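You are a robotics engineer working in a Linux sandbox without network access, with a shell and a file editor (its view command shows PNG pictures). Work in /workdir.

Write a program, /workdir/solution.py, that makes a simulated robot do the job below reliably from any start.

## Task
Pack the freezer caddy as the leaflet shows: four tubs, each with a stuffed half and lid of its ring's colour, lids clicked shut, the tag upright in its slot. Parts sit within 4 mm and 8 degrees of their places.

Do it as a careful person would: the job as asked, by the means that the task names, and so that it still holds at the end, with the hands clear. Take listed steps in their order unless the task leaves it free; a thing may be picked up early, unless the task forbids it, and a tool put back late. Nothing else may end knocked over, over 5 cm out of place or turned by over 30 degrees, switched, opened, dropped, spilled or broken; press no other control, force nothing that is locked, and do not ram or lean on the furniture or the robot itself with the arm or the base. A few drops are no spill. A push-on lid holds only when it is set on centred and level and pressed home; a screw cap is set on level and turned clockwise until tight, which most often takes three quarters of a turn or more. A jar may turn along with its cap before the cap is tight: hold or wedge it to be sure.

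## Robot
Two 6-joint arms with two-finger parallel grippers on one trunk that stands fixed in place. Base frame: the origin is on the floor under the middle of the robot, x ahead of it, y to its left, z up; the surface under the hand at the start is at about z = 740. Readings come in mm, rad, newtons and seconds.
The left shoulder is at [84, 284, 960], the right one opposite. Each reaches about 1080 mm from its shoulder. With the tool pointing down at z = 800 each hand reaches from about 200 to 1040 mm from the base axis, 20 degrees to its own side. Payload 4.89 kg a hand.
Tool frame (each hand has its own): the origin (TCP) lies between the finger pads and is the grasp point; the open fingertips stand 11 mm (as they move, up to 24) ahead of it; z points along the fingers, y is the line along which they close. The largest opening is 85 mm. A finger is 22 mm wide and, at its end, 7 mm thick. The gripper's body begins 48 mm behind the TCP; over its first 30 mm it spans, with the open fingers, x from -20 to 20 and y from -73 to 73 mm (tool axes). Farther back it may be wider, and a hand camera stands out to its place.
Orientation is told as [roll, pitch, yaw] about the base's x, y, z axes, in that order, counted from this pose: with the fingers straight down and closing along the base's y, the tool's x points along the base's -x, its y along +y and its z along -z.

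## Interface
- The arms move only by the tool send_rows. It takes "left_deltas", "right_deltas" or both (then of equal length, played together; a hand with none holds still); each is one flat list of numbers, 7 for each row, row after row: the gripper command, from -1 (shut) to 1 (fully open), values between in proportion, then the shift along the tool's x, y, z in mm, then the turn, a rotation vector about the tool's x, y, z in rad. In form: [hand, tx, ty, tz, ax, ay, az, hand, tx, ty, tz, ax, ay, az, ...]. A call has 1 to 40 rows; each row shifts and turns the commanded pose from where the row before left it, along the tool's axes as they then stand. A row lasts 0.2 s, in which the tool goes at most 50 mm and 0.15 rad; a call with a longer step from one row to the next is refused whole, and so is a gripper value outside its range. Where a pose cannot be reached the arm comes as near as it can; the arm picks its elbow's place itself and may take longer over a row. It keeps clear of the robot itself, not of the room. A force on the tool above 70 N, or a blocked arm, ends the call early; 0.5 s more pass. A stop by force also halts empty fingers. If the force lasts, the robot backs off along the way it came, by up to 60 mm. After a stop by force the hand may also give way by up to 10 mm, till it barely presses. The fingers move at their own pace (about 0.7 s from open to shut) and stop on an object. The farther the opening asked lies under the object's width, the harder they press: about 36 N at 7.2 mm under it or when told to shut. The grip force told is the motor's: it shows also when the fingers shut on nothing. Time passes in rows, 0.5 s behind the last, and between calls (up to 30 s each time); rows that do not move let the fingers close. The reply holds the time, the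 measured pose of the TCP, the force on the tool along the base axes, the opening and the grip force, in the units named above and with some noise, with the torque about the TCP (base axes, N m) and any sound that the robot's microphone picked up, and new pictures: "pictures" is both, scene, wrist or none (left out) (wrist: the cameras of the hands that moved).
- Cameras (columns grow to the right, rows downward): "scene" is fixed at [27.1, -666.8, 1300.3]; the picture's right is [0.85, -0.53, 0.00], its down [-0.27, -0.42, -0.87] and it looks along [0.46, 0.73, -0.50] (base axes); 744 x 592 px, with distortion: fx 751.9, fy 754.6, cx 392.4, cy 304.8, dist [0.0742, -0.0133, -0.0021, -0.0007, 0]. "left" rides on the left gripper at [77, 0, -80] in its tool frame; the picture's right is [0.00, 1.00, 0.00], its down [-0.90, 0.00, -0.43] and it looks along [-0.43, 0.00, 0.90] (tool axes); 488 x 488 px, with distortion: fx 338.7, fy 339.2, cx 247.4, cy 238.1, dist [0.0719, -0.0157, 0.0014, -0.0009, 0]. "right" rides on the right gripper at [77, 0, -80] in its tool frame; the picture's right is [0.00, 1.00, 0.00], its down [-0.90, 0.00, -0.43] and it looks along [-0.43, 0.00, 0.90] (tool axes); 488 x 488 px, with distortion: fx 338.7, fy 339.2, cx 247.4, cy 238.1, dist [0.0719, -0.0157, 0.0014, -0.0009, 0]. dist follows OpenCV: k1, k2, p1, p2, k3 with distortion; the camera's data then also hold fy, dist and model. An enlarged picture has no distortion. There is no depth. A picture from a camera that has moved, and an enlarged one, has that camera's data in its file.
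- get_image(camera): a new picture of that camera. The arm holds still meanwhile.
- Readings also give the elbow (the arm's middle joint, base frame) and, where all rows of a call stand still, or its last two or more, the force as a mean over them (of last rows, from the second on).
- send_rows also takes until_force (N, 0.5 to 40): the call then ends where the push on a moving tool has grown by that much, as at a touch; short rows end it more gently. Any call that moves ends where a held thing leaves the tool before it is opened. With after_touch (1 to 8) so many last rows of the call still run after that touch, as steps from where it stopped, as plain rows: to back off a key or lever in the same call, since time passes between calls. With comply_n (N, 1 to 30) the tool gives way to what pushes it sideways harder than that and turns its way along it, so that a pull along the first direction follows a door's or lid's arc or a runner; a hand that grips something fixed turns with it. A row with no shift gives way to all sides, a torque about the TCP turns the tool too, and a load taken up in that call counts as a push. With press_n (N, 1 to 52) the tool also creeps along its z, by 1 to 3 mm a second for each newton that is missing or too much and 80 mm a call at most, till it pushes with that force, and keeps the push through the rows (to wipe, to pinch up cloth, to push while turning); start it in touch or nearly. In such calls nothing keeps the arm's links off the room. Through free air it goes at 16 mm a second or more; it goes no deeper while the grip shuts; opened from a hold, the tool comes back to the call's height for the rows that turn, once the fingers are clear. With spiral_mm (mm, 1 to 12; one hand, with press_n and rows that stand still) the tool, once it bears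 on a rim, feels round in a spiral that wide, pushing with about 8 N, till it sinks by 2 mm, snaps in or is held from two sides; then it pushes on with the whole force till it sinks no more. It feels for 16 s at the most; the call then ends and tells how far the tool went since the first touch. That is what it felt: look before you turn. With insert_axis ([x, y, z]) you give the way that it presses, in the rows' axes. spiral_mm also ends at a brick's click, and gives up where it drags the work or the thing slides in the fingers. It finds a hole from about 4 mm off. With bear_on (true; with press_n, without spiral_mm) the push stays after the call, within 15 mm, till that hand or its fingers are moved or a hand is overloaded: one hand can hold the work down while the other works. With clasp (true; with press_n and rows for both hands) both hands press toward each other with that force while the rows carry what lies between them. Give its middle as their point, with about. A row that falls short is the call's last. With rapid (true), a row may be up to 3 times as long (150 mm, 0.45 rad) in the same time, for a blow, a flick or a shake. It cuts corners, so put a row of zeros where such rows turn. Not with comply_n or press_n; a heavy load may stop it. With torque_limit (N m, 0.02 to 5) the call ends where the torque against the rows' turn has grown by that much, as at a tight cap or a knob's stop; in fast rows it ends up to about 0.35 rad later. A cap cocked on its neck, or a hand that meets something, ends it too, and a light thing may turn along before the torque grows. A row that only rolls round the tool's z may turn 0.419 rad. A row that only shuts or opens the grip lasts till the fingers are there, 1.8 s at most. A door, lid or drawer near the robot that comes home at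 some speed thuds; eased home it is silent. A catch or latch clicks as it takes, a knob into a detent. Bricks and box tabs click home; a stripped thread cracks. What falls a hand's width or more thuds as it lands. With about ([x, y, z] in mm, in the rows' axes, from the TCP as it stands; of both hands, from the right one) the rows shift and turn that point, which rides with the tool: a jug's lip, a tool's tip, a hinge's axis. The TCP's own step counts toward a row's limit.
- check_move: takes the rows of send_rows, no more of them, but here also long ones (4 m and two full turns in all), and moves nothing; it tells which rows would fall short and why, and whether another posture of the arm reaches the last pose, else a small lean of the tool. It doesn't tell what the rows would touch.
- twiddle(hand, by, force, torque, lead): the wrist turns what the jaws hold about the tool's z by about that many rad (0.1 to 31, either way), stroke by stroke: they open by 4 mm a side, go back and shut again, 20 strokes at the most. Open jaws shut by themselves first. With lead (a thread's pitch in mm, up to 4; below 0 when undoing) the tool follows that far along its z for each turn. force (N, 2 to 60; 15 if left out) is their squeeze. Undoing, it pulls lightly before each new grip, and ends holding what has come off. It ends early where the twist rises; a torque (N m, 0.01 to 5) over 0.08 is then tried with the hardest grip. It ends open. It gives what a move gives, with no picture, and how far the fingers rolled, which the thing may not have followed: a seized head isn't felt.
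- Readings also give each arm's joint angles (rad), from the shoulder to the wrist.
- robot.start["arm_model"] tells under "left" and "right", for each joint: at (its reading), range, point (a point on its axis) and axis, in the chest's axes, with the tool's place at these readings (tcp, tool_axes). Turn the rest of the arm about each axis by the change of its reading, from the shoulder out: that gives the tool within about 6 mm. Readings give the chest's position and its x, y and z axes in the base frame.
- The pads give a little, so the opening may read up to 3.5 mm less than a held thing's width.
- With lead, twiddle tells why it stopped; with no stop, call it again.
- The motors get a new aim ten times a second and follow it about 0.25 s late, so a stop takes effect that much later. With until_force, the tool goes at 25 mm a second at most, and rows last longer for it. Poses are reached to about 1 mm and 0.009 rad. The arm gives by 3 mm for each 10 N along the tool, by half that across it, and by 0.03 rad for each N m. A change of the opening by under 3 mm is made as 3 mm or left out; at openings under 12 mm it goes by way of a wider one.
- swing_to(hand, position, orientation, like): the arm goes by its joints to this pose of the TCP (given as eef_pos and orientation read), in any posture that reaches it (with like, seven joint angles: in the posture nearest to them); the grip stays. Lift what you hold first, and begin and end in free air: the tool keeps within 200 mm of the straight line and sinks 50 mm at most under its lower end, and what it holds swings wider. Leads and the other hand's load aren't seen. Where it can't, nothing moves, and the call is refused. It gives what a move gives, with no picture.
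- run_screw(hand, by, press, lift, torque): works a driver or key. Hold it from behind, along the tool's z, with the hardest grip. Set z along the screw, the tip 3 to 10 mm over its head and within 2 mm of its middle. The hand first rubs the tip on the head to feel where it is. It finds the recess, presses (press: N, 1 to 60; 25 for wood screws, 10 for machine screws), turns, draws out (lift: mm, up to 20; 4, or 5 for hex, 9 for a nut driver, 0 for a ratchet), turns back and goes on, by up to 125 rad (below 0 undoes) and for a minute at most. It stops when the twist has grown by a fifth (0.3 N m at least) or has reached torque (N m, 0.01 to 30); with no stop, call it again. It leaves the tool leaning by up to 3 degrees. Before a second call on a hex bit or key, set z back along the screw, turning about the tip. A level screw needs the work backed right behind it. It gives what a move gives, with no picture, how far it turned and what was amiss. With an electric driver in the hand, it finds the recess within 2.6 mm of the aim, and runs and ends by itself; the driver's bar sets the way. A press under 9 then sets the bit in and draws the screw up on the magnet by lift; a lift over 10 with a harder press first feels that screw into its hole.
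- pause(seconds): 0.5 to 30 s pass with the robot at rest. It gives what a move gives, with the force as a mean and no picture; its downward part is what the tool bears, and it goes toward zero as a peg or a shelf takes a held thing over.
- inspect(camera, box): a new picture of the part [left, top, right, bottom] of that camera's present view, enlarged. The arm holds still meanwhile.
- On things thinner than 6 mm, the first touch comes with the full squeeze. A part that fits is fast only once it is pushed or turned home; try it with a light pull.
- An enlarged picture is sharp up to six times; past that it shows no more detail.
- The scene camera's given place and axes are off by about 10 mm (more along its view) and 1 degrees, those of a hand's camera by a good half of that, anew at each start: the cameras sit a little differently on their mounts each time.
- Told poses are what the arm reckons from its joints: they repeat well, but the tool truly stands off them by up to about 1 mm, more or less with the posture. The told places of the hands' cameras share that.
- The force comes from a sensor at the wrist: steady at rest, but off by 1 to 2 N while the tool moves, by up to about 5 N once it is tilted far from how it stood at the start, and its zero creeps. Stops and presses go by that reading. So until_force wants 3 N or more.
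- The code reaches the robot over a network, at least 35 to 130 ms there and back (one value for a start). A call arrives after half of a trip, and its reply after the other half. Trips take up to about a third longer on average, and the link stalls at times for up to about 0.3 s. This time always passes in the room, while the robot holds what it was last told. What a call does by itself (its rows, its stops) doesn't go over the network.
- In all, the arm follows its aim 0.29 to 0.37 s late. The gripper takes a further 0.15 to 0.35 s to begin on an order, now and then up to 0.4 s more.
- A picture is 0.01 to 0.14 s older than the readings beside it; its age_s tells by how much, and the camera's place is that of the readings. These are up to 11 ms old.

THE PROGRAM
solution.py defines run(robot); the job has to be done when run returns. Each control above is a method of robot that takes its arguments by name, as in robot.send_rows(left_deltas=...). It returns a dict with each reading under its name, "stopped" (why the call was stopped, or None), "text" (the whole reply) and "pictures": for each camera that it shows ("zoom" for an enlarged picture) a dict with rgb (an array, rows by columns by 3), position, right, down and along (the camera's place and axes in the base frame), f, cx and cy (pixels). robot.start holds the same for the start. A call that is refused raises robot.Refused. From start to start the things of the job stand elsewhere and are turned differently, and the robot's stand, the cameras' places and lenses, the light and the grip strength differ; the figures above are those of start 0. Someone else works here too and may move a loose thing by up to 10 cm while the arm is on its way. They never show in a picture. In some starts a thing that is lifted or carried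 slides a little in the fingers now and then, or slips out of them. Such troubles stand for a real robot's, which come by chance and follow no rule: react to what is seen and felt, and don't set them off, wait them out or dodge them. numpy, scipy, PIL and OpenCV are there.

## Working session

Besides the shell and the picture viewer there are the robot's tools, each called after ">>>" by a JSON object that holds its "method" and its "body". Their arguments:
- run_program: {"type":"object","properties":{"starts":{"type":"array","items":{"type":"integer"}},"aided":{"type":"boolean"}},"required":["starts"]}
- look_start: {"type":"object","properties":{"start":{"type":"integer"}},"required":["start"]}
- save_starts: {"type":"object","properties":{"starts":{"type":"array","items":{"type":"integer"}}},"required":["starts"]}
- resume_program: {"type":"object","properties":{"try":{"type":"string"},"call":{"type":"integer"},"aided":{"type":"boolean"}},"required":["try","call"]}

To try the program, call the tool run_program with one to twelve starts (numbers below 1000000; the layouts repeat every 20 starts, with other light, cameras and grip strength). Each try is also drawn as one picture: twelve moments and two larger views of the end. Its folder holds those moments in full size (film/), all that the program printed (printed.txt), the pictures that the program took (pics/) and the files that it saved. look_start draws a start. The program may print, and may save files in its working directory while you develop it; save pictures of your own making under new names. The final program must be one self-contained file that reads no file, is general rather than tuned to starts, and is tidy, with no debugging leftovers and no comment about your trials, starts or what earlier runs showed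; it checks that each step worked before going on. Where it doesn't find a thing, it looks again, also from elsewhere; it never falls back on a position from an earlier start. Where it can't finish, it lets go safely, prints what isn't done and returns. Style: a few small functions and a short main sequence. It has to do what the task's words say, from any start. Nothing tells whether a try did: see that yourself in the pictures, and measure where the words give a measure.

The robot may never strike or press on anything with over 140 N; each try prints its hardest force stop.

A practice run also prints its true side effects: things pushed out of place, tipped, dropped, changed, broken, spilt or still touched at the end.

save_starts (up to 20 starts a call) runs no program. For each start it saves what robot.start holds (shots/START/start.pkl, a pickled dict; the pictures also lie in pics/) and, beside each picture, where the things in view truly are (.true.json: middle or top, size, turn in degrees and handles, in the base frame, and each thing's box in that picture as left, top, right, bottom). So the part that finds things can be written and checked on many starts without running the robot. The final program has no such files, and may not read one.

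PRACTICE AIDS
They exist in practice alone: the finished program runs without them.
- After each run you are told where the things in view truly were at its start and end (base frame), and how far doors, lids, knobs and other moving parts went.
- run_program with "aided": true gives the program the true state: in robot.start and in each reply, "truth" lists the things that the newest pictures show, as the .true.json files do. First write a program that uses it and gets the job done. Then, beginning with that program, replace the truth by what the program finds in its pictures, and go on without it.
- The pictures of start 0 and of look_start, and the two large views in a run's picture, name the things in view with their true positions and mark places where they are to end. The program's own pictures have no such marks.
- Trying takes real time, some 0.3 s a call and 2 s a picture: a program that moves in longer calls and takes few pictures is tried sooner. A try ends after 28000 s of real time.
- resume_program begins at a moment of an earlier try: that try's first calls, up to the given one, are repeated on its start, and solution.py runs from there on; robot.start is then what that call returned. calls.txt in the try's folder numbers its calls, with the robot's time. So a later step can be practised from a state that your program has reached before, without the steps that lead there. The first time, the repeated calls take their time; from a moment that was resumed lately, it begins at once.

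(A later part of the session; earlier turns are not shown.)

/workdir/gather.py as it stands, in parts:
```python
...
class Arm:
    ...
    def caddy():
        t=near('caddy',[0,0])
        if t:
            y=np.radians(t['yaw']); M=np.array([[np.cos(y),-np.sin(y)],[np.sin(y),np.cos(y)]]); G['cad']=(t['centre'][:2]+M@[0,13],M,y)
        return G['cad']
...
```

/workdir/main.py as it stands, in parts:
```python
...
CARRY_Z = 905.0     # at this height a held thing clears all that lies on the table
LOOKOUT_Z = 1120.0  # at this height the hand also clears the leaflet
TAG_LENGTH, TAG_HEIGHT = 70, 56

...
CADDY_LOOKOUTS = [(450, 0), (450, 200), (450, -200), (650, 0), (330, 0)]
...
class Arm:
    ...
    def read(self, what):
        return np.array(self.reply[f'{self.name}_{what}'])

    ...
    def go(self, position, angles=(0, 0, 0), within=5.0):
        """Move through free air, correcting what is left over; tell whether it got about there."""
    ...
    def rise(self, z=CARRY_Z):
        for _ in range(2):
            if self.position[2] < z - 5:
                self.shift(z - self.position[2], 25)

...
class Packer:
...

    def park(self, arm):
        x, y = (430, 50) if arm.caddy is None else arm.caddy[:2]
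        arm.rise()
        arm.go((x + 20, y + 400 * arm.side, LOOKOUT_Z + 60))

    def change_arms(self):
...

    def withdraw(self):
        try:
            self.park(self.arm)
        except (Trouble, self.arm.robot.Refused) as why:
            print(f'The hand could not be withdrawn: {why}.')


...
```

View /workdir/runs/019_start302/film.png

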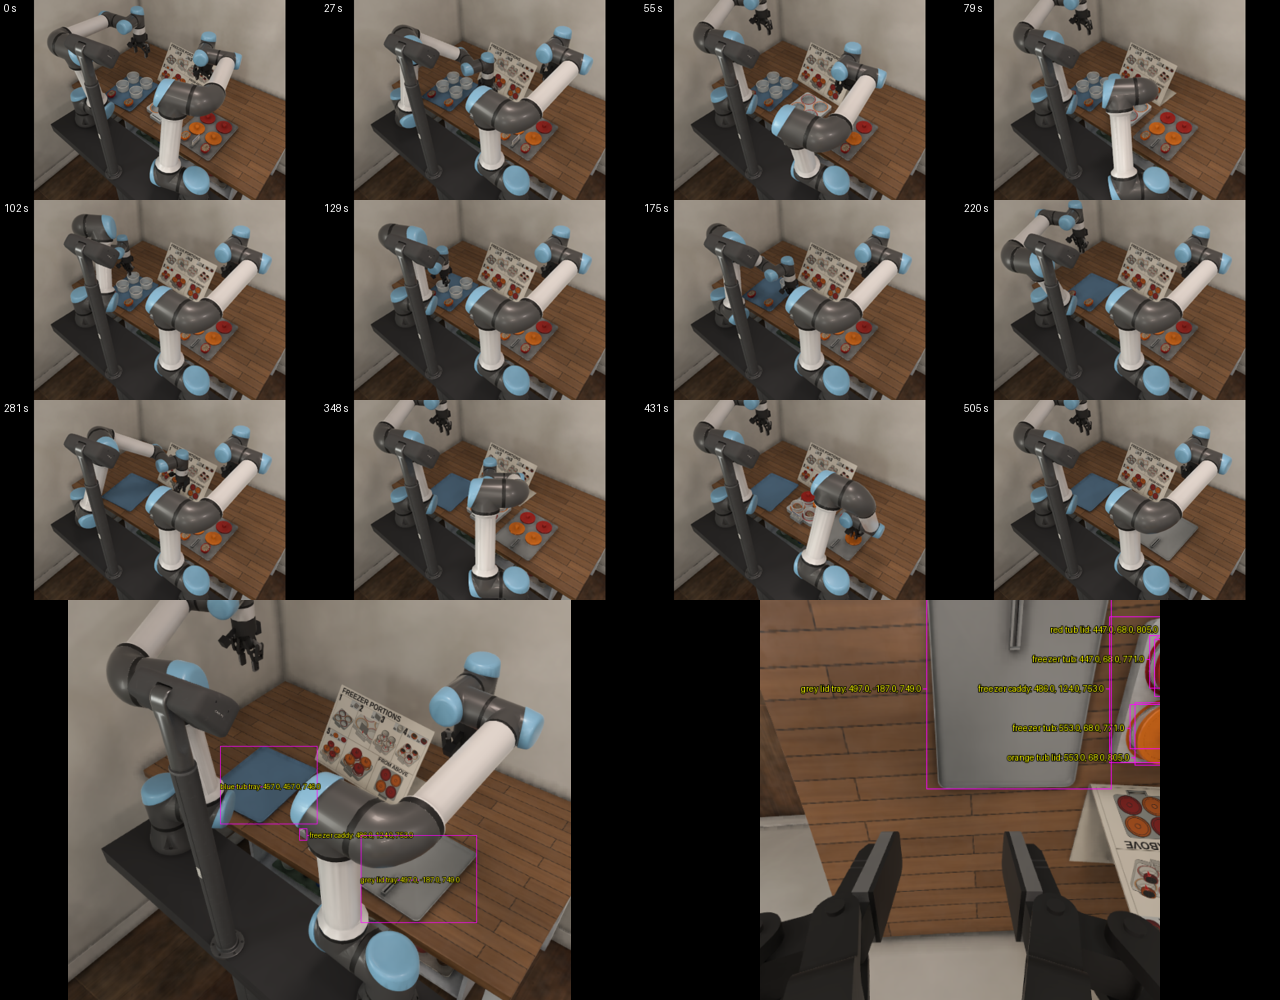

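```bash
cd /workdir && python3 summ.py runs/019_start* | grep -v MOUNT | cut -c1-260
```

```text
== runs/019_start301
  min q: pick1/tag=0.96 pick2/tag=0.49 aim/caddy=0.53 examine/tag=0.97 pick1/tub=0.09 pick2/tub=0.42 examine/tub=0.84 pick1/half=0.99 pick2/half=0.71 aim/tub=0.66 line_up/half=0.88 examine/half=0.93 pick1/lid=1.0 pick2/lid=0.81 line_up/lid=0.58 examine/lid=0.6
  end: ta:1.3/-0 tu:0.9 tu:1.1 tu:0.6 tu:0.9 ha:1.5/-0 tu:1.4 ha:2.1/0 tu:1.1 ha:0.3/1 tu:1.3 ha:0.6/-0 tu:0.8 li:1.8 li:2.1 li:1.7 li:0.5 ta:1.4/-0 li:1.7 li:2.4 li:1.7 li:0.7 snaps 4 touches 13
  half grip 3.3 5.0
   31: pick2 tag d[-6.0, -0.2, 0.0] -0.1 q0.49
   63: pick1 tub d[2.5, 1.7, 0.0] 0.0 q0.09
   64: >>> Missed the tub; looking again.
   225: line_up half d[1.0, 2.4, -0.1] -0.9 q0.92
   421: >>> The caddy is packed.
== runs/019_start302
  min q: pick1/tag=0.96 pick2/tag=0.54 aim/caddy=0.58 examine/tag=0.96 pick1/tub=0.87 pick2/tub=0.25 examine/tub=0.85 pick1/half=0.99 pick2/half=0.74 aim/tub=0.7 line_up/half=0.88 examine/half=0.95 pick1/lid=1.0 pick2/lid=0.81 line_up/lid=0.56 examine/lid=0.61
  end: ta:0.8/-0 tu:1.0 tu:0.2 tu:0.3 tu:1.6 ha:1.5/0 tu:0.6 ha:1.9/2 tu:1.0 ha:0.4/-0 tu:0.2 ha:1.2/-1 tu:1.3 li:1.6 li:0.4 li:1.3 li:2.0 ta:0.4/0 li:1.3 li:0.7 li:1.6 li:1.9 snaps 4 touches 13
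  half grip 3.1 4.7
   406: >>> The caddy is packed.
== runs/019_start303
  min q: pick1/tag=0.97 pick2/tag=0.5 aim/caddy=0.56 examine/tag=0.86 pick1/tub=0.83 pick2/tub=0.42 examine/tub=0.85 pick1/half=0.98 pick2/half=0.72 aim/tub=0.64 line_up/half=0.93 examine/half=0.96 pick1/lid=1.0 pick2/lid=0.81 line_up/lid=0.6 examine/lid=0.61
  end: ta:0.3/-0 tu:1.1 tu:0.2 tu:1.4 tu:1.1 ha:3.3/1 tu:2.1 ha:1.9/-0 tu:1.5 ha:1.3/0 tu:1.3 ha:1.0/-0 tu:0.6 li:2.1 li:1.7 li:0.9 li:2.0 ta:0.4/-0 li:2.2 li:1.7 li:0.8 li:2.3 snaps 4 touches 13
  half grip 4.0 7.3
   173: l 236.5 grip<pick [428.1, 489.4, 785.1] [0.002, -0.002, 0.29 ...  op 51.3 0.1 ['stopped in row 2 (left hand): the held thing left the tool; the comman']
   399: >>> The caddy is packed.
== runs/019_start305
  min q: pick1/tag=0.93 pick2/tag=0.42 aim/caddy=0.54 examine/tag=0.96 pick1/tub=0.81 pick2/tub=0.53 examine/tub=0.84 pick1/half=0.99 pick2/half=0.77 aim/tub=0.67 line_up/half=0.94 examine/half=0.96 pick1/lid=1.0 pick2/lid=0.81 line_up/lid=0.48 examine/lid=0.6
  end: ta:0.1/-0 tu:0.6 tu:0.7 tu:0.4 tu:1.6 ha:1.3/-1 tu:0.6 ha:2.1/0 tu:0.9 ha:1.2/2 tu:0.5 ha:2.1/1 tu:1.6 li:1.2 li:2.4 li:0.7 li:2.2 ta:0.5/-0 li:1.2 li:2.8 li:0.6 li:2.1 snaps 4 touches 13
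  half grip 3.0 4.4
   31: pick2 tag d[-4.9, -0.5, 0.0] 0.1 q0.42
   227: r 298.4 lower<pick [457.9, -180.1, 800.0] [0.0, -0.002, 0.00 ...  op 66.4 0.0 ['stopped in row 7 (right hand): the force on the tool changed by as muc']
   228: >>> Missed the half; looking again.
   410: >>> The caddy is packed.
== runs/019_start306
  min q: pick1/tag=0.95 pick2/tag=0.47 aim/caddy=0.52 examine/tag=0.96 pick1/tub=0.82 pick2/tub=0.34 examine/tub=0.83 pick1/half=0.99 pick2/half=0.73 aim/tub=0.69 line_up/half=0.94 examine/half=0.94 pick1/lid=1.0 pick2/lid=0.82 line_up/lid=0.57 examine/lid=0.6
  end: ta:1.8/-0 tu:0.7 tu:0.2 tu:1.2 tu:0.9 ha:2.7/-0 tu:1.1 ha:1.2/1 tu:0.2 ha:1.1/1 tu:1.6 ha:1.0/0 tu:1.4 li:1.0 li:1.9 li:0.6 li:0.8 ta:1.0/-0 li:1.4 li:2.1 li:0.6 li:0.8 snaps 4 touches 13
  half grip 3.8 5.0
   244: r 305.8 grip<pick [509.1, -123.2, 785.8] [0.004, 0.003, -0.0 ...  op 51.1 7.4 ['stopped in row 2 (right hand): the held thing left the tool; the comma']
   417: >>> The caddy is packed.
== runs/019_start307
  min q: pick1/tag=0.94 pick2/tag=0.54 aim/caddy=0.44 examine/tag=0.96 pick1/tub=0.86 pick2/tub=0.39 examine/tub=0.83 pick1/half=0.97 pick2/half=0.8 aim/tub=0.66 line_up/half=0.95 examine/half=0.92 pick1/lid=1.0 pick2/lid=0.83 line_up/lid=0.52 examine/lid=0.67
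  end: ta:0.8/0 tu:0.1 tu:0.5 tu:0.2 tu:0.5 ha:0.6/0 tu:0.0 ha:2.1/-0 tu:0.7 ha:1.0/0 tu:0.7 ha:0.8/-0 tu:0.5 li:0.9 li:1.2 li:0.6 li:1.0 ta:0.9/0 li:1.0 li:1.3 li:0.8 li:1.1 snaps 4 touches 13
  half grip 3.0 5.3
   33: pick2 tag d[-6.0, 0.0, 0.0] -0.2 q0.54
   415: >>> The caddy is packed.
== runs/019_start308
  min q: pick1/tag=0.91 pick2/tag=0.38 aim/caddy=0.56 examine/tag=0.96 pick1/tub=0.87 pick2/tub=0.5 examine/tub=0.85 pick1/half=0.98 pick2/half=0.68 aim/tub=0.63 line_up/half=0.92 examine/half=0.93 pick1/lid=1.0 pick2/lid=0.82 line_up/lid=0.54 examine/lid=0.68
  end: ta:0.2/0 tu:0.5 tu:0.9 tu:0.7 tu:1.2 ha:1.2/1 tu:0.6 ha:1.0/-1 tu:0.8 ha:0.5/0 tu:1.3 ha:1.4/-0 tu:1.0 li:1.2 li:1.4 li:1.1 li:1.6 ta:0.2/0 li:1.4 li:1.3 li:0.8 li:1.6 snaps 4 touches 13
  half grip 3.4 5.0
   392: >>> The caddy is packed.
== runs/019_start309
  min q: pick1/tag=0.93 pick2/tag=0.43 aim/caddy=0.53 examine/tag=0.97 pick1/tub=0.82 pick2/tub=0.51 examine/tub=0.87 pick1/half=0.99 pick2/half=0.71 aim/tub=0.67 line_up/half=0.84 examine/half=0.94 pick1/lid=1.0 pick2/lid=0.81 line_up/lid=0.54 examine/lid=0.5
  end: ta:0.4/-0 tu:0.4 tu:0.7 tu:1.3 tu:0.5 ha:0.5/-0 tu:0.2 ha:2.0/1 tu:1.2 ha:1.7/-0 tu:1.3 ha:0.0/0 tu:0.8 li:0.7 li:1.0 li:2.5 li:0.7 ta:0.8/-0 li:0.6 li:0.8 li:2.3 li:0.5 snaps 4 touches 13
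  half grip 2.6 5.0
   147: pick1 tub d[2.8, 0.3, 0.0] -0.0 q0.82
   173: l 226.4 pick<take [455.3, 432.9, 850.7] [0.0, 0.0, 0.119] e  ...  op 48.9 0.1 ['stopped in row 7 (left hand): the held thing left the tool; the comman']
   174: >>> Missed the half; looking again.
   190: line_up half d[0.8, 1.5, -1.8] -3.5 q0.94
   408: >>> The caddy is packed.
== runs/019_start310
  min q: pick1/tag=0.92 pick2/tag=0.44 aim/caddy=0.5 examine/tag=0.96 pick1/tub=0.83 pick2/tub=0.41 examine/tub=0.86 pick1/half=0.04 pick2/half=0.72 aim/tub=0.64 line_up/half=0.91 examine/half=0.88 pick1/lid=1.0 pick2/lid=0.83 line_up/lid=0.6 examine/lid=0.65
  end: ta:1.2/-0 tu:1.3 tu:1.4 tu:0.5 tu:1.4 ha:2.1/1 tu:1.7 ha:2.4/2 tu:1.1 ha:2.1/-2 tu:1.1 ha:1.2/-4 tu:0.9 li:1.1 li:1.5 li:0.6 li:0.9 ta:1.4/-0 li:1.3 li:1.6 li:0.6 li:1.0 snaps 4 touches 13
  half grip 3.9 6.0
   199: pick1 half d[8.1, 2.4, 0.0] -10.2 q0.04
   200: >>> Missed the half; looking again.
   219: line_up half d[1.0, 1.5, -1.9] -2.9 q0.91
   255: line_up half d[0.3, -0.5, -4.2] -6.1 q0.99
   273: r 338.5 grip<pick [383.7, -350.9, 785.7] [0.0, 0.002, 0.154] ...  op 56.4 2.2 ['stopped in row 2 (right hand): the held thing left the tool; the comma']
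   423: >>> The caddy is packed.
== runs/019_start311
  min q: pick1/tag=0.93 pick2/tag=0.45 aim/caddy=0.52 examine/tag=0.97 pick1/tub=0.86 pick2/tub=0.43 examine/tub=0.89 pick1/half=0.99 pick2/half=0.72 aim/tub=0.66 line_up/half=0.92 examine/half=0.94 pick1/lid=1.0 pick2/lid=0.83 line_up/lid=0.6 examine/lid=0.64
  end: ta:1.0/0 tu:1.2 tu:0.6 tu:1.4 tu:0.9 ha:1.6/1 tu:1.1 ha:1.6/1 tu:0.1 ha:1.6/-0 tu:0.9 ha:0.8/-0 tu:0.5 li:1.4 li:1.8 li:1.0 li:0.9 ta:1.1/0 li:1.3 li:1.8 li:1.0 li:0.9 snaps 4 touches 15
  half grip 2.5 3.8
   45: >>> The tag did not go home; trying again.
   53: r 92.6 lower<square_up [420.4, 19.9, 823.6] [-0.002, 0.0, 1. ...  op 2.6 25.0 ['stopped in row 8 (right hand): the force on the tool changed by as muc']
   423: >>> The caddy is packed.
== runs/019_start312
  min q: pick1/tag=0.94 pick2/tag=0.51 aim/caddy=0.53 examine/tag=0.97 pick1/tub=0.81 pick2/tub=0.45 examine/tub=0.84 pick1/half=0.99 pick2/half=0.66 aim/tub=0.64 line_up/half=0.94 examine/half=0.96 pick1/lid=1.0 pick2/lid=0.82 line_up/lid=0.65 examine/lid=0.6
  end: ta:0.4/-0 tu:1.4 tu:0.2 tu:1.4 tu:0.9 ha:1.0/-0 tu:1.1 ha:0.3/-0 tu:0.5 ha:1.2/0 tu:1.0 ha:0.7/1 tu:1.3 li:1.7 li:1.0 li:2.9 li:1.0 ta:0.6/-0 li:1.7 li:1.2 li:2.7 li:0.9 snaps 4 touches 13
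  half grip 2.9 5.0
   230: r 290.5 pick<take [475.4, -102.3, 850.5] [0.002, 0.004, -0.0 ...  op 49.2 0.1 ['stopped in row 7 (right hand): the held thing left the tool; the comma']
   231: >>> Missed the half; looking again.
   272: line_up half d[-0.1, -0.2, -2.2] 3.9 q0.99
   424: >>> The caddy is packed.
== runs/019_start317
  min q: pick1/tag=0.93 pick2/tag=0.47 aim/caddy=0.54 examine/tag=0.95 pick1/tub=0.87 pick2/tub=0.44 examine/tub=0.88 pick1/half=0.99 pick2/half=0.73 aim/tub=0.68 line_up/half=0.95 examine/half=0.93 pick1/lid=1.0 pick2/lid=0.81 line_up/lid=0.54 examine/lid=0.6
  end: ta:0.1/0 tu:0.5 tu:1.5 tu:0.7 tu:1.0 ha:3.1/0 tu:1.7 ha:1.4/1 tu:0.9 ha:0.8/0 tu:0.4 ha:1.6/-1 tu:1.0 li:1.3 li:2.7 li:1.2 li:0.5 ta:0.2/0 li:1.0 li:2.9 li:1.1 li:0.7 snaps 4 touches 13
  half grip 2.5 5.0
   31: pick2 tag d[-6.0, -0.3, 0.0] 0.3 q0.47
   237: r 305.1 grip<pick [426.8, -159.2, 786.1] [-0.001, -0.002, -0 ...  op 48.4 0.0 ['stopped in row 2 (right hand): the held thing left the tool; the comma']
   410: >>> The caddy is packed.
```

```bash
cd /workdir && python3 - <<'EOF'
s=open('main.py').read()
old='''    def park(self, arm):
        x, y = (430, 50) if arm.caddy is None else arm.caddy[:2]
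        arm.rise()
        arm.go((x + 20, y + 400 * arm.side, LOOKOUT_Z + 60))
'''
new='''    def park(self, arm, ahead=20, aside=400):
        """Lift a hand high over its own side of the caddy."""
        x, y = CADDY_LOOKOUTS[0] if arm.caddy is None else arm.caddy[:2]
        arm.rise()
        arm.go((x + ahead, y + aside * arm.side, LOOKOUT_Z + 60))
'''
assert old in s
s2=s.replace(old,new)
old='''    def withdraw(self):
        try:
            self.park(self.arm)
'''
new='''    def withdraw(self):
        """Take the working hand well clear, with the caddy still in its camera's view."""
        try:
            self.park(self.arm, ahead=-60, aside=170)
'''
assert old in s2
s2=s2.replace(old,new)
open('main.py','w').write(s2)
EOF
grep -n "park(" main.py; head -12 runs/019_start307/log.txt | cut -c1-150
```

```text
448:    def park(self, arm, ahead=20, aside=400):
455:        self.park(self.arm)
498:        self.park(self.idle)
752:            self.park(self.arm, ahead=-60, aside=170)
r 1.5 rise<survey [558.8, -36.2, 1120.1] [0.002, 0.0, -0.002] e [-0.3, 0.2, 0.1] F [0.3, -1.2, 0.9] op 85.2 0.0 
l 3.2 rise<survey [542.9, 571.0, 1120.4] [0.0, 0.0, -0.002] e [-0.3, -0.2, 0.4] F [0.3, 0.1, 0.0] op 85.2 0.1 
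l 4.9 park<survey [449.7, 450.5, 1179.6] [0.002, -0.002, -0.002] e [-0.3, 0.5, -0.4] F [0.2, -0.2, 0.1] op 85.2 0.1 
r 6.4 find_caddy<survey [450.2, -0.3, 1070.1] [0.0, -0.002, -0.002] e [0.2, -0.3, 0.1] F [0.9, -1.8, 0.3] op 85.2 0.0 
    FIT 0 find_caddy<survey caddy [534.3, 225.4, 761.1] 86.6 d [3.0, 1.8, -4.9] -0.9 q 0.86
    FIT 0 find_caddy<survey caddy [534.4, 225.5, 761.0] 86.6 d [-2.9, -2.1, 6.0] -0.9 q 0.86
    FIT 0 find_caddy<survey caddy [533.9, 225.1, 761.8] 86.6 d [6.6, 7.5, -15.2] -0.9 q 0.86
r 11.2 find_caddy<survey [493.3, 225.4, 1069.3] [0.0, 0.0, -0.002] e [-0.6, 0.3, -0.7] F [1.1, -0.9, -0.4] op 85.2 0.1 
    FIT 1 find_caddy<survey caddy [533.4, 225.6, 760.3] 86.7 d [1.3, -0.0, -5.7] -0.8 q 0.87
    FIT 1 find_caddy<survey caddy [533.5, 225.6, 760.2] 86.7 d [-0.6, -0.0, 5.2] -0.8 q 0.87
    FIT 1 find_caddy<survey caddy [533.3, 225.6, 760.6] 86.7 d [5.2, 0.0, -16.4] -0.8 q 0.87
r 16.8 park<change_arms [555.5, -174.4, 1181.2] [0.004, 0.004, 0.009] e [2.2, -0.0, 1.2] F [1.4, -1.0, -0.3] op 85.2 0.0 
```

```bash
cd /workdir && python3 - <<'EOF'
s=open('main.py').read()
old='''        x, y = CADDY_LOOKOUTS[0] if arm.caddy is None else arm.caddy[:2]
        arm.rise()
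        arm.go((x + ahead, y + aside * arm.side, LOOKOUT_Z + 60))
'''
new='''        arm.rise()
        if arm.caddy is not None:
            arm.go((arm.caddy[0] + ahead, arm.caddy[1] + aside * arm.side, PARK_Z))
'''
assert old in s
s=s.replace(old,new)
old="        self.park(self.idle)\n"
assert old in s
s=s.replace(old,"        self.idle.go((450, 450 * self.idle.side, PARK_Z))\n")
old="LOOKOUT_Z = 1120.0  # at this height the hand also clears the leaflet\n"
s=s.replace(old,old+"PARK_Z = 1180.0     # the idle hand waits above the working one\n")
open('main.py','w').write(s)
EOF
awk 'length>100' main.py; python3 -m pyflakes main.py 2>&1 | head; grep -n "#" main.py; cp main.py solution.py; cp main.py my/main_v5.py; wc -l solution.py
```

```text
python3.13: No module named pyflakes
15:PLATE_Z = 766.0     # top of the caddy
16:CARRY_Z = 905.0     # at this height a held thing clears all that lies on the table
17:LOOKOUT_Z = 1120.0  # at this height the hand also clears the leaflet
18:PARK_Z = 1180.0     # the idle hand waits above the working one
21:# Places on the caddy, from the middle of its four rings.
25:# Where a hand stands to look: for the caddy in the base frame, else from the caddy's middle.
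60:# ---------------------------------------------------------------------------------------- seeing
282:# ----------------------------------------------------------------------------------------- parts
288:    least: float     # match from which it counts as found on a tray
289:    sure: float      # and in its place
290:    tray_z: float    # height of its outline where it is supplied
291:    seat_z: float    # and in its place
292:    grip_z: float    # height of the TCP over the outline
293:    clear: float     # height over its seat at which it is lined up
294:    wide: float      # opening to take it from a tray
295:    narrow: float    # opening within the caddy
296:    shut: float      # opening asked to hold it
297:    held: tuple      # range of the opening while it is held
298:    touch: float     # force that ends a move down
299:    sag: float       # how far over its usual height the hand may stop with the part home
300:    slack: float     # how far off it may seem to lie from between the fingers
301:    within: float    # how far off it may seem to lie in its place
302:    push: float = 0  # how far the hand is sent on after the touch, at most
303:    wall: float = 0  # a tub is pinched by its wall, this far from its axis
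304:    lean: float = 0  # with the hand leaning as the wall does
347:# ---------------------------------------------------------------------------------------- moving
356:        self.caddy = None  # each arm reckons a little differently, so each has its own
438:# --------------------------------------------------------------------------------------- packing
772 solution.py
```

>>> {"method": "run_program", "body": {"starts": [400,404,413,414,415,416,418,419,403,409,412,417]}}

```text
start 400: the program ran to its end; ended at 580 s after 422 calls; force stops 0; side effects: none; picture: runs/020_start400/film.png
truly, at the start (base frame, mm): freezer caddy middle [489.0, 126.0, 753.0], turned 93.0 degrees; freezer tub middle [592.0, 522.0, 770.0], turned -120.0 degrees; red stuffed half middle [356.0, 530.0, 763.0], turned 3.0 degrees; freezer tub middle [585.0, 370.0, 770.0], turned 160.0 degrees; orange stuffed half middle [378.0, -106.0, 763.0], turned -4.0 degrees; freezer tub middle [458.0, 506.0, 770.0], turned -95.0 degrees; orange stuffed half middle [343.0, 375.0, 763.0], turned -14.0 degrees; freezer tub middle [448.0, 382.0, 770.0], turned -95.0 degrees; red stuffed half middle [364.0, -260.0, 763.0], turned 72.0 degrees; freezer tag middle [385.0, -180.0, 772.0], turned 2.0 degrees; red tub lid middle [602.0, -109.0, 759.0], turned -88.0 degrees; orange tub lid middle [482.0, -114.0, 759.0], turned -88.0 degrees; orange tub lid middle [487.0, -238.0, 759.0], turned -88.0 degrees; red tub lid middle [607.0, -233.0, 759.0], turned -88.0 degrees; blue tub tray middle [465.0, 443.0, 746.0], turned -95.0 degrees; grey lid tray middle [497.0, -175.0, 749.0], turned -88.0 degrees
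truly, at the end (base frame, mm): freezer caddy middle [489.0, 126.0, 753.0], turned 93.0 degrees; freezer tub middle [532.0, 72.0, 771.0], turned -118.0 degrees; freezer tub middle [526.0, 183.0, 771.0], turned 163.0 degrees; freezer tub middle [425.0, 67.0, 771.0], turned -107.0 degrees; orange stuffed half middle [418.0, 176.0, 768.0], turned -86.0 degrees; freezer tub middle [419.0, 178.0, 771.0], turned -93.0 degrees; freezer tag middle [601.0, 131.0, 776.0], turned 93.0 degrees; red tub lid middle [526.0, 183.0, 805.0], turned -84.0 degrees; orange tub lid middle [532.0, 72.0, 805.0], turned -88.0 degrees; orange tub lid middle [419.0, 178.0, 805.0], turned -83.0 degrees; red tub lid middle [425.0, 67.0, 805.0], turned -87.0 degrees; blue tub tray middle [465.0, 443.0, 746.0], turned -95.0 degrees
The tag did not go home; trying again.
Missed the tub; looking again.
The caddy is packed.

start 404: the program ran to its end; ended at 535 s after 405 calls; force stops 0; side effects: none; picture: runs/020_start404/film.png
truly, at the start (base frame, mm): freezer caddy middle [454.0, 24.0, 753.0], turned -86.0 degrees; freezer tub middle [512.0, 400.0, 770.0], turned -83.0 degrees; red stuffed half middle [287.0, 391.0, 763.0], turned 15.0 degrees; freezer tub middle [526.0, 277.0, 770.0], turned -83.0 degrees; orange stuffed half middle [325.0, -202.0, 763.0], turned -2.0 degrees; freezer tub middle [392.0, 386.0, 770.0], turned -83.0 degrees; orange stuffed half middle [305.0, 236.0, 763.0], turned -2.0 degrees; freezer tub middle [406.0, 263.0, 770.0], turned -83.0 degrees; red stuffed half middle [312.0, -328.0, 763.0], turned 171.0 degrees; freezer tag middle [334.0, -276.0, 772.0], turned 4.0 degrees; red tub lid middle [550.0, -201.0, 759.0], turned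 -86.0 degrees; orange tub lid middle [430.0, -208.0, 759.0], turned -86.0 degrees; orange tub lid middle [438.0, -332.0, 759.0], turned -86.0 degrees; red tub lid middle [558.0, -324.0, 759.0], turned -86.0 degrees; grey lid tray middle [446.0, -269.0, 749.0], turned -86.0 degrees; freezer leaflet middle [744.0, 76.0, 873.0], turned -84.0 degrees
truly, at the end (base frame, mm): freezer caddy middle [454.0, 24.0, 753.0], turned -86.0 degrees; freezer tub middle [410.0, 76.0, 771.0], turned -84.0 degrees; red stuffed half middle [516.0, 85.0, 768.0], turned 94.0 degrees; freezer tub middle [419.0, -33.0, 771.0], turned -85.0 degrees; orange stuffed half middle [528.0, -25.0, 768.0], turned 96.0 degrees; freezer tub middle [516.0, 85.0, 771.0], turned -84.0 degrees; orange stuffed half middle [410.0, 76.0, 768.0], turned -84.0 degrees; freezer tub middle [527.0, -25.0, 771.0], turned -85.0 degrees; red stuffed half middle [418.0, -33.0, 768.0], turned -86.0 degrees; freezer tag middle [343.0, 17.0, 776.0], turned 94.0 degrees; red tub lid middle [419.0, -33.0, 805.0], turned -86.0 degrees; orange tub lid middle [527.0, -25.0, 805.0], turned -86.0 degrees; orange tub lid middle [410.0, 76.0, 805.0], turned -86.0 degrees; red tub lid middle [516.0, 85.0, 805.0], turned -86.0 degrees
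Missed the tub; looking again.
The caddy is packed.

start 413: the program ran to its end; ended at 574 s after 403 calls; force stops 0; side effects: none; picture: runs/020_start413/film.png
truly, at the start (base frame, mm): freezer caddy middle [517.0, 56.0, 753.0], turned -89.0 degrees; freezer tub middle [636.0, 407.0, 770.0], turned -90.0 degrees; red stuffed half middle [411.0, 422.0, 763.0], turned 8.0 degrees; freezer tub middle [636.0, 283.0, 770.0], turned -90.0 degrees; orange stuffed half middle [425.0, -203.0, 763.0], turned -2.0 degrees; freezer tub middle [516.0, 407.0, 770.0], turned -90.0 degrees; orange stuffed half middle [412.0, 266.0, 763.0], turned -9.0 degrees; freezer tub middle [516.0, 283.0, 770.0], turned -90.0 degrees; red stuffed half middle [415.0, -368.0, 763.0], turned 98.0 degrees; freezer tag middle [434.0, -276.0, 772.0], turned 4.0 degrees; red tub lid middle [650.0, -201.0, 759.0], turned -86.0 degrees; orange tub lid middle [530.0, -208.0, 759.0], turned -86.0 degrees; orange tub lid middle [538.0, -332.0, 759.0], turned -86.0 degrees; red tub lid middle [658.0, -324.0, 759.0], turned -86.0 degrees; grey lid tray middle [546.0, -269.0, 749.0], turned -86.0 degrees; blue tub tray middle [528.0, 345.0, 746.0], turned -90.0 degrees
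truly, at the end (base frame, mm): freezer caddy middle [517.0, 56.0, 753.0], turned -89.0 degrees; freezer tub middle [475.0, 110.0, 771.0], turned -90.0 degrees; red stuffed half middle [584.0, 113.0, 768.0], turned -88.0 degrees; freezer tub middle [476.0, 0.0, 771.0], turned -89.0 degrees; orange stuffed half middle [474.0, 110.0, 768.0], turned 92.0 degrees; freezer tub middle [584.0, 112.0, 771.0], turned -90.0 degrees; orange stuffed half middle [586.0, 1.0, 768.0], turned -88.0 degrees; freezer tub middle [586.0, 1.0, 771.0], turned -87.0 degrees; red stuffed half middle [476.0, 1.0, 768.0], turned -89.0 degrees; freezer tag middle [406.0, 54.0, 776.0], turned 91.0 degrees; red tub lid middle [476.0, 0.0, 805.0], turned -86.0 degrees; orange tub lid middle [586.0, 1.0, 805.0], turned -86.0 degrees; orange tub lid middle [475.0, 110.0, 805.0], turned -86.0 degrees; red tub lid middle [584.0, 112.0, 805.0], turned -86.0 degrees
The tag did not go home; trying again.
The caddy is packed.

start 414: the program ran to its end; ended at 510 s after 386 calls; force stops 0; side effects: none; picture: runs/020_start414/film.png
truly, at the start (base frame, mm): freezer caddy middle [559.0, 61.0, 753.0], turned 80.0 degrees; freezer tub middle [662.0, 424.0, 770.0], turned -89.0 degrees; red stuffed half middle [438.0, 437.0, 763.0], turned 9.0 degrees; freezer tub middle [679.0, 272.0, 770.0], turned -177.0 degrees; orange stuffed half middle [481.0, -160.0, 763.0], turned -5.0 degrees; freezer tub middle [542.0, 422.0, 770.0], turned -89.0 degrees; orange stuffed half middle [440.0, 281.0, 763.0], turned -8.0 degrees; freezer tub middle [544.0, 298.0, 770.0], turned -89.0 degrees; red stuffed half middle [468.0, -340.0, 763.0], turned -161.0 degrees; freezer tag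 middle [486.0, -234.0, 772.0], turned 1.0 degrees; red tub lid middle [705.0, -168.0, 759.0], turned -89.0 degrees; orange tub lid middle [585.0, -171.0, 759.0], turned -89.0 degrees; orange tub lid middle [587.0, -295.0, 759.0], turned -89.0 degrees; red tub lid middle [707.0, -292.0, 759.0], turned -89.0 degrees; grey lid tray middle [598.0, -232.0, 749.0], turned -89.0 degrees; blue tub tray middle [555.0, 360.0, 746.0], turned -89.0 degrees
truly, at the end (base frame, mm): freezer caddy middle [559.0, 61.0, 753.0], turned 80.0 degrees; freezer tub middle [590.0, -1.0, 771.0], turned -89.0 degrees; freezer tub middle [608.0, 108.0, 771.0], turned -177.0 degrees; orange stuffed half middle [503.0, 128.0, 768.0], turned -100.0 degrees; freezer tub middle [503.0, 128.0, 771.0], turned -88.0 degrees; freezer tag middle [668.0, 42.0, 776.0], turned 80.0 degrees; red tub lid middle [608.0, 108.0, 805.0], turned -89.0 degrees; orange tub lid middle [590.0, -1.0, 805.0], turned -89.0 degrees; orange tub lid middle [503.0, 128.0, 805.0], turned -89.0 degrees; red tub lid middle [483.0, 20.0, 805.0], turned -89.0 degrees
The caddy is packed.

start 415: the program ran to its end; ended at 494 s after 386 calls; force stops 0; side effects: none; picture: runs/020_start415/film.png
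truly, at the start (base frame, mm): freezer caddy middle [544.0, 32.0, 753.0], turned -88.0 degrees; freezer tub middle [605.0, 413.0, 770.0], turned -80.0 degrees; red stuffed half middle [382.0, 391.0, 763.0], turned 18.0 degrees; freezer tub middle [626.0, 291.0, 770.0], turned -80.0 degrees; orange stuffed half middle [422.0, -186.0, 763.0], turned -5.0 degrees; freezer tub middle [487.0, 392.0, 770.0], turned -80.0 degrees; orange stuffed half middle [408.0, 237.0, 763.0], turned 1.0 degrees; freezer tub middle [508.0, 270.0, 770.0], turned -80.0 degrees; red stuffed half middle [417.0, -362.0, 763.0], turned -21.0 degrees; freezer tag middle [427.0, -260.0, 772.0], turned 1.0 degrees; red tub lid middle [646.0, -194.0, 759.0], turned -89.0 degrees; orange tub lid middle [526.0, -196.0, 759.0], turned -89.0 degrees; orange tub lid middle [529.0, -320.0, 759.0], turned -89.0 degrees; red tub lid middle [649.0, -318.0, 759.0], turned -89.0 degrees; blue tub tray middle [509.0, 333.0, 746.0], turned -80.0 degrees; freezer leaflet middle [844.0, 93.0, 873.0], turned -84.0 degrees
truly, at the end (base frame, mm): freezer caddy middle [545.0, 32.0, 753.0], turned -88.0 degrees; freezer tub middle [503.0, 87.0, 771.0], turned -79.0 degrees; red stuffed half middle [613.0, 89.0, 768.0], turned -87.0 degrees; freezer tub middle [508.0, -24.0, 771.0], turned -82.0 degrees; orange stuffed half middle [503.0, 87.0, 768.0], turned 90.0 degrees; freezer tub middle [612.0, 90.0, 771.0], turned -80.0 degrees; orange stuffed half middle [616.0, -22.0, 768.0], turned -86.0 degrees; freezer tub middle [616.0, -22.0, 771.0], turned -82.0 degrees; red stuffed half middle [507.0, -23.0, 768.0], turned 92.0 degrees; freezer tag middle [434.0, 29.0, 776.0], turned 92.0 degrees; red tub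 lid middle [508.0, -24.0, 805.0], turned -89.0 degrees; orange tub lid middle [616.0, -22.0, 805.0], turned -89.0 degrees; orange tub lid middle [503.0, 87.0, 805.0], turned -89.0 degrees; red tub lid middle [612.0, 90.0, 805.0], turned -89.0 degrees
The caddy is packed.

start 416: the program ran to its end; ended at 510 s after 394 calls; force stops 0; side effects: none; picture: runs/020_start416/film.png
truly, at the start (base frame, mm): freezer caddy middle [480.0, 18.0, 753.0], turned -92.0 degrees; freezer tub middle [567.0, 382.0, 770.0], turned -87.0 degrees; red stuffed half middle [342.0, 385.0, 763.0], turned 11.0 degrees; freezer tub middle [574.0, 259.0, 770.0], turned -87.0 degrees; orange stuffed half middle [354.0, -222.0, 763.0], turned 1.0 degrees; freezer tub middle [447.0, 375.0, 770.0], turned -87.0 degrees; orange stuffed half middle [351.0, 229.0, 763.0], turned -6.0 degrees; freezer tub middle [454.0, 251.0, 770.0], turned -87.0 degrees; red stuffed half middle [344.0, -367.0, 763.0], turned -99.0 degrees; freezer tag middle [366.0, -295.0, 772.0], turned 7.0 degrees; red tub lid middle [578.0, -208.0, 759.0], turned -83.0 degrees; orange tub lid middle [459.0, -222.0, 759.0], turned -83.0 degrees; orange tub lid middle [473.0, -345.0, 759.0], turned -83.0 degrees; red tub lid middle [592.0, -331.0, 759.0], turned -83.0 degrees; grey lid tray middle [478.0, -282.0, 749.0], turned -83.0 degrees; blue tub tray middle [462.0, 314.0, 746.0], turned -87.0 degrees
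truly, at the end (base frame, mm): freezer caddy middle [480.0, 18.0, 753.0], turned -92.0 degrees; freezer tub middle [440.0, 75.0, 771.0], turned -89.0 degrees; red stuffed half middle [548.0, 70.0, 768.0], turned -90.0 degrees; freezer tub middle [437.0, -36.0, 771.0], turned -87.0 degrees; orange stuffed half middle [440.0, 75.0, 768.0], turned 89.0 degrees; freezer tub middle [548.0, 71.0, 771.0], turned -87.0 degrees; orange stuffed half middle [546.0, -41.0, 768.0], turned -89.0 degrees; freezer tub middle [547.0, -41.0, 771.0], turned -86.0 degrees; red stuffed half middle [436.0, -37.0, 768.0], turned -93.0 degrees; freezer tag middle [369.0, 22.0, 776.0], turned 88.0 degrees; red tub lid middle [548.0, 71.0, 805.0], turned -83.0 degrees; orange tub lid middle [547.0, -41.0, 805.0], turned -83.0 degrees; orange tub lid middle [440.0, 75.0, 805.0], turned -83.0 degrees; red tub lid middle [437.0, -36.0, 805.0], turned -84.0 degrees
Missed the tub; looking again.
The caddy is packed.

start 418: the program ran to its end; ended at 526 s after 402 calls; force stops 0; side effects: none; picture: runs/020_start418/film.png
truly, at the start (base frame, mm): freezer caddy middle [418.0, 55.0, 753.0], turned -92.0 degrees; freezer tub middle [537.0, 414.0, 770.0], turned -95.0 degrees; red stuffed half middle [315.0, 451.0, 763.0], turned 3.0 degrees; freezer tub middle [525.0, 291.0, 770.0], turned -95.0 degrees; orange stuffed half middle [325.0, -215.0, 763.0], turned -3.0 degrees; freezer tub middle [417.0, 425.0, 770.0], turned -95.0 degrees; orange stuffed half middle [300.0, 296.0, 763.0], turned -14.0 degrees; freezer tub middle [406.0, 302.0, 770.0], turned -95.0 degrees; red stuffed half middle [332.0, -363.0, 763.0], turned 8.0 degrees; freezer tag middle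 [332.0, -289.0, 772.0], turned 3.0 degrees; red tub lid middle [549.0, -216.0, 759.0], turned -87.0 degrees; orange tub lid middle [429.0, -222.0, 759.0], turned -87.0 degrees; orange tub lid middle [435.0, -346.0, 759.0], turned -87.0 degrees; red tub lid middle [555.0, -340.0, 759.0], turned -87.0 degrees; freezer leaflet middle [738.0, 17.0, 873.0], turned -87.0 degrees; grey lid tray middle [444.0, -283.0, 749.0], turned -87.0 degrees
truly, at the end (base frame, mm): freezer caddy middle [418.0, 55.0, 753.0], turned -92.0 degrees; red stuffed half middle [488.0, 108.0, 768.0], turned 89.0 degrees; freezer tub middle [488.0, 108.0, 771.0], turned -67.0 degrees; freezer tub middle [381.0, 111.0, 771.0], turned -93.0 degrees; orange stuffed half middle [382.0, 110.0, 768.0], turned -90.0 degrees; freezer tub middle [484.0, -2.0, 771.0], turned -95.0 degrees; freezer tag middle [306.0, 59.0, 776.0], turned 89.0 degrees; red tub lid middle [375.0, 1.0, 805.0], turned -83.0 degrees; orange tub lid middle [484.0, -2.0, 805.0], turned -87.0 degrees; orange tub lid middle [381.0, 111.0, 805.0], turned -88.0 degrees; red tub lid middle [488.0, 108.0, 805.0], turned -88.0 degrees; blue tub tray middle [423.0, 362.0, 746.0], turned -95.0 degrees
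The tag did not go home; trying again.
The caddy is packed.

start 419: the program ran to its end; ended at 520 s after 387 calls; force stops 0; side effects: none; picture: runs/020_start419/film.png
truly, at the start (base frame, mm): freezer caddy middle [523.0, 37.0, 753.0], turned -90.0 degrees; freezer tub middle [555.0, 434.0, 770.0], turned 41.0 degrees; red stuffed half middle [333.0, 402.0, 763.0], turned 15.0 degrees; freezer tub middle [591.0, 264.0, 770.0], turned 125.0 degrees; orange stuffed half middle [372.0, -199.0, 763.0], turned -4.0 degrees; freezer tub middle [438.0, 398.0, 770.0], turned -83.0 degrees; orange stuffed half middle [351.0, 247.0, 763.0], turned -2.0 degrees; freezer tub middle [452.0, 275.0, 770.0], turned -83.0 degrees; red stuffed half middle [378.0, -347.0, 763.0], turned 7.0 degrees; freezer tag middle [379.0, -273.0, 772.0], turned 2.0 degrees; red tub lid middle [597.0, -203.0, 759.0], turned -88.0 degrees; orange tub lid middle [477.0, -207.0, 759.0], turned -88.0 degrees; orange tub lid middle [481.0, -331.0, 759.0], turned -88.0 degrees; red tub lid middle [601.0, -326.0, 759.0], turned -88.0 degrees; grey lid tray middle [491.0, -269.0, 749.0], turned -88.0 degrees; freezer leaflet middle [785.0, 81.0, 873.0], turned -91.0 degrees
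truly, at the end (base frame, mm): freezer caddy middle [523.0, 37.0, 753.0], turned -90.0 degrees; freezer tub middle [485.0, 92.0, 771.0], turned 42.0 degrees; red stuffed half middle [589.0, 91.0, 768.0], turned -90.0 degrees; freezer tub middle [482.0, -18.0, 771.0], turned 124.0 degrees; orange stuffed half middle [486.0, 93.0, 768.0], turned 90.0 degrees; freezer tub middle [590.0, 92.0, 771.0], turned -84.0 degrees; orange stuffed half middle [592.0, -20.0, 768.0], turned -89.0 degrees; freezer tub middle [592.0, -19.0, 771.0], turned -85.0 degrees; red stuffed half middle [482.0, -18.0, 768.0], turned 89.0 degrees; freezer tag middle [412.0, 39.0, 776.0], turned 90.0 degrees; red tub lid middle [590.0, 92.0, 805.0], turned -88.0 degrees; orange tub lid middle [592.0, -19.0, 805.0], turned -88.0 degrees; orange tub lid middle [485.0, 92.0, 805.0], turned -88.0 degrees; red tub lid middle [482.0, -18.0, 805.0], turned -88.0 degrees
The caddy is packed.

start 403: the program ran to its end; ended at 525 s after 390 calls; force stops 0; side effects: none; picture: runs/020_start403/film.png
truly, at the start (base frame, mm): freezer caddy middle [604.0, 124.0, 753.0], turned 94.0 degrees; freezer tub middle [650.0, 509.0, 770.0], turned -81.0 degrees; red stuffed half middle [427.0, 489.0, 763.0], turned 17.0 degrees; freezer tub middle [670.0, 387.0, 770.0], turned -81.0 degrees; orange stuffed half middle [471.0, -114.0, 763.0], turned -1.0 degrees; freezer tub middle [532.0, 490.0, 770.0], turned -81.0 degrees; orange stuffed half middle [452.0, 335.0, 763.0], turned 0.0 degrees; freezer tub middle [552.0, 367.0, 770.0], turned -81.0 degrees; red stuffed half middle [483.0, -261.0, 763.0], turned 10.0 degrees; freezer tag middle [481.0, -187.0, 772.0], turned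 5.0 degrees; red tub lid middle [695.0, -106.0, 759.0], turned -85.0 degrees; orange tub lid middle [575.0, -117.0, 759.0], turned -85.0 degrees; orange tub lid middle [586.0, -240.0, 759.0], turned -85.0 degrees; red tub lid middle [706.0, -230.0, 759.0], turned -85.0 degrees; blue tub tray middle [554.0, 431.0, 746.0], turned -81.0 degrees; grey lid tray middle [593.0, -177.0, 749.0], turned -85.0 degrees
truly, at the end (base frame, mm): freezer caddy middle [604.0, 124.0, 753.0], turned 94.0 degrees; freezer tub middle [649.0, 71.0, 771.0], turned -68.0 degrees; freezer tub middle [641.0, 182.0, 771.0], turned -79.0 degrees; orange stuffed half middle [533.0, 174.0, 768.0], turned -86.0 degrees; freezer tub middle [533.0, 174.0, 771.0], turned -79.0 degrees; freezer tag middle [715.0, 132.0, 776.0], turned 94.0 degrees; red tub lid middle [641.0, 182.0, 805.0], turned -84.0 degrees; orange tub lid middle [533.0, 174.0, 805.0], turned -85.0 degrees; orange tub lid middle [649.0, 71.0, 805.0], turned -85.0 degrees; red tub lid middle [541.0, 64.0, 805.0], turned -84.0 degrees; blue tub tray middle [554.0, 431.0, 746.0], turned -81.0 degrees
The caddy is packed.

start 409: the program ran to its end; ended at 513 s after 396 calls; force stops 0; side effects: none; picture: runs/020_start409/film.png
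truly, at the start (base frame, mm): freezer caddy middle [561.0, 12.0, 753.0], turned -90.0 degrees; freezer tub middle [689.0, 421.0, 770.0], turned 63.0 degrees; red stuffed half middle [455.0, 432.0, 763.0], turned 6.0 degrees; freezer tub middle [675.0, 286.0, 770.0], turned -92.0 degrees; orange stuffed half middle [454.0, -238.0, 763.0], turned 2.0 degrees; freezer tub middle [558.0, 414.0, 770.0], turned -92.0 degrees; orange stuffed half middle [450.0, 276.0, 763.0], turned -11.0 degrees; freezer tub middle [555.0, 290.0, 770.0], turned -92.0 degrees; red stuffed half middle [475.0, -385.0, 763.0], turned 13.0 degrees; freezer tag middle [468.0, -311.0, 772.0], turned 8.0 degrees; red tub lid middle [677.0, -218.0, 759.0], turned -82.0 degrees; orange tub lid middle [558.0, -235.0, 759.0], turned -82.0 degrees; orange tub lid middle [576.0, -358.0, 759.0], turned -82.0 degrees; red tub lid middle [695.0, -340.0, 759.0], turned -82.0 degrees; grey lid tray middle [579.0, -295.0, 749.0], turned -82.0 degrees; freezer leaflet middle [869.0, 106.0, 873.0], turned -88.0 degrees
truly, at the end (base frame, mm): freezer caddy middle [561.0, 12.0, 753.0], turned -90.0 degrees; freezer tub middle [522.0, -45.0, 771.0], turned 63.0 degrees; red stuffed half middle [630.0, 63.0, 768.0], turned -89.0 degrees; freezer tub middle [521.0, 65.0, 771.0], turned -90.0 degrees; orange stuffed half middle [521.0, 64.0, 768.0], turned 90.0 degrees; freezer tub middle [627.0, -44.0, 771.0], turned -91.0 degrees; orange stuffed half middle [627.0, -45.0, 768.0], turned -88.0 degrees; freezer tub middle [629.0, 65.0, 771.0], turned -62.0 degrees; red stuffed half middle [521.0, -45.0, 768.0], turned 91.0 degrees; freezer tag middle [450.0, 11.0, 776.0], turned 90.0 degrees; red tub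 lid middle [522.0, -45.0, 805.0], turned -81.0 degrees; orange tub lid middle [627.0, -44.0, 805.0], turned -82.0 degrees; orange tub lid middle [521.0, 65.0, 805.0], turned -81.0 degrees; red tub lid middle [629.0, 65.0, 805.0], turned -82.0 degrees; blue tub tray middle [569.0, 351.0, 746.0], turned -92.0 degrees
The caddy is packed.

start 412: the program ran to its end; ended at 527 s after 388 calls; force stops 0; side effects: none; picture: runs/020_start412/film.png
truly, at the start (base frame, mm): freezer caddy middle [585.0, 137.0, 753.0], turned 94.0 degrees; freezer tub middle [647.0, 535.0, 770.0], turned -78.0 degrees; red stuffed half middle [424.0, 505.0, 763.0], turned 20.0 degrees; freezer tub middle [672.0, 414.0, 770.0], turned -78.0 degrees; orange stuffed half middle [476.0, -103.0, 763.0], turned -2.0 degrees; freezer tub middle [529.0, 510.0, 770.0], turned -78.0 degrees; orange stuffed half middle [456.0, 352.0, 763.0], turned 3.0 degrees; freezer tub middle [555.0, 389.0, 770.0], turned -78.0 degrees; red stuffed half middle [485.0, -250.0, 763.0], turned 9.0 degrees; freezer tag middle [484.0, -176.0, 772.0], turned 4.0 degrees; red tub lid middle [700.0, -101.0, 759.0], turned -86.0 degrees; orange tub lid middle [580.0, -108.0, 759.0], turned -86.0 degrees; orange tub lid middle [588.0, -232.0, 759.0], turned -86.0 degrees; red tub lid middle [708.0, -224.0, 759.0], turned -86.0 degrees; blue tub tray middle [554.0, 452.0, 746.0], turned -78.0 degrees; grey lid tray middle [596.0, -169.0, 749.0], turned -86.0 degrees
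truly, at the end (base frame, mm): freezer caddy middle [586.0, 137.0, 753.0], turned 94.0 degrees; freezer tub middle [630.0, 85.0, 771.0], turned -64.0 degrees; red stuffed half middle [521.0, 76.0, 768.0], turned -86.0 degrees; freezer tub middle [622.0, 195.0, 771.0], turned -78.0 degrees; orange stuffed half middle [629.0, 85.0, 768.0], turned 93.0 degrees; freezer tub middle [521.0, 77.0, 771.0], turned -65.0 degrees; orange stuffed half middle [514.0, 187.0, 768.0], turned -85.0 degrees; freezer tub middle [514.0, 189.0, 771.0], turned -78.0 degrees; red stuffed half middle [622.0, 195.0, 768.0], turned 93.0 degrees; freezer tag middle [696.0, 144.0, 776.0], turned 94.0 degrees; red tub lid middle [622.0, 195.0, 805.0], turned -86.0 degrees; orange tub lid middle [514.0, 189.0, 805.0], turned -86.0 degrees; orange tub lid middle [630.0, 85.0, 805.0], turned -86.0 degrees; red tub lid middle [521.0, 77.0, 805.0], turned -86.0 degrees; blue tub tray middle [554.0, 452.0, 746.0], turned -78.0 degrees
The caddy is packed.

start 417: the program ran to its end; ended at 526 s after 384 calls; force stops 0; side effects: none; picture: runs/020_start417/film.png
truly, at the start (base frame, mm): freezer caddy middle [504.0, 90.0, 753.0], turned -86.0 degrees; freezer tub middle [596.0, 459.0, 770.0], turned -84.0 degrees; red stuffed half middle [371.0, 453.0, 763.0], turned 14.0 degrees; freezer tub middle [616.0, 347.0, 770.0], turned -3.0 degrees; orange stuffed half middle [426.0, -159.0, 763.0], turned -3.0 degrees; freezer tub middle [477.0, 447.0, 770.0], turned -84.0 degrees; orange stuffed half middle [387.0, 298.0, 763.0], turned -3.0 degrees; freezer tub middle [489.0, 324.0, 770.0], turned -84.0 degrees; red stuffed half middle [433.0, -307.0, 763.0],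 turned 8.0 degrees; freezer tag middle [433.0, -233.0, 772.0], turned 3.0 degrees; red tub lid middle [650.0, -161.0, 759.0], turned -87.0 degrees; orange tub lid middle [530.0, -167.0, 759.0], turned -87.0 degrees; orange tub lid middle [536.0, -291.0, 759.0], turned -87.0 degrees; red tub lid middle [656.0, -285.0, 759.0], turned -87.0 degrees; grey lid tray middle [545.0, -228.0, 749.0], turned -87.0 degrees; blue tub tray middle [495.0, 387.0, 746.0], turned -84.0 degrees
truly, at the end (base frame, mm): freezer caddy middle [504.0, 90.0, 753.0], turned -86.0 degrees; freezer tub middle [460.0, 143.0, 771.0], turned -84.0 degrees; red stuffed half middle [568.0, 146.0, 768.0], turned -87.0 degrees; freezer tub middle [568.0, 147.0, 771.0], turned -85.0 degrees; orange stuffed half middle [580.0, 39.0, 768.0], turned -84.0 degrees; freezer tub middle [577.0, 39.0, 771.0], turned -86.0 degrees; freezer tag middle [394.0, 83.0, 776.0], turned 94.0 degrees; red tub lid middle [568.0, 147.0, 805.0], turned -87.0 degrees; orange tub lid middle [577.0, 39.0, 805.0], turned -87.0 degrees; orange tub lid middle [460.0, 143.0, 805.0], turned -87.0 degrees; red tub lid middle [466.0, 32.0, 805.0], turned -87.0 degrees
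The caddy is packed.
```

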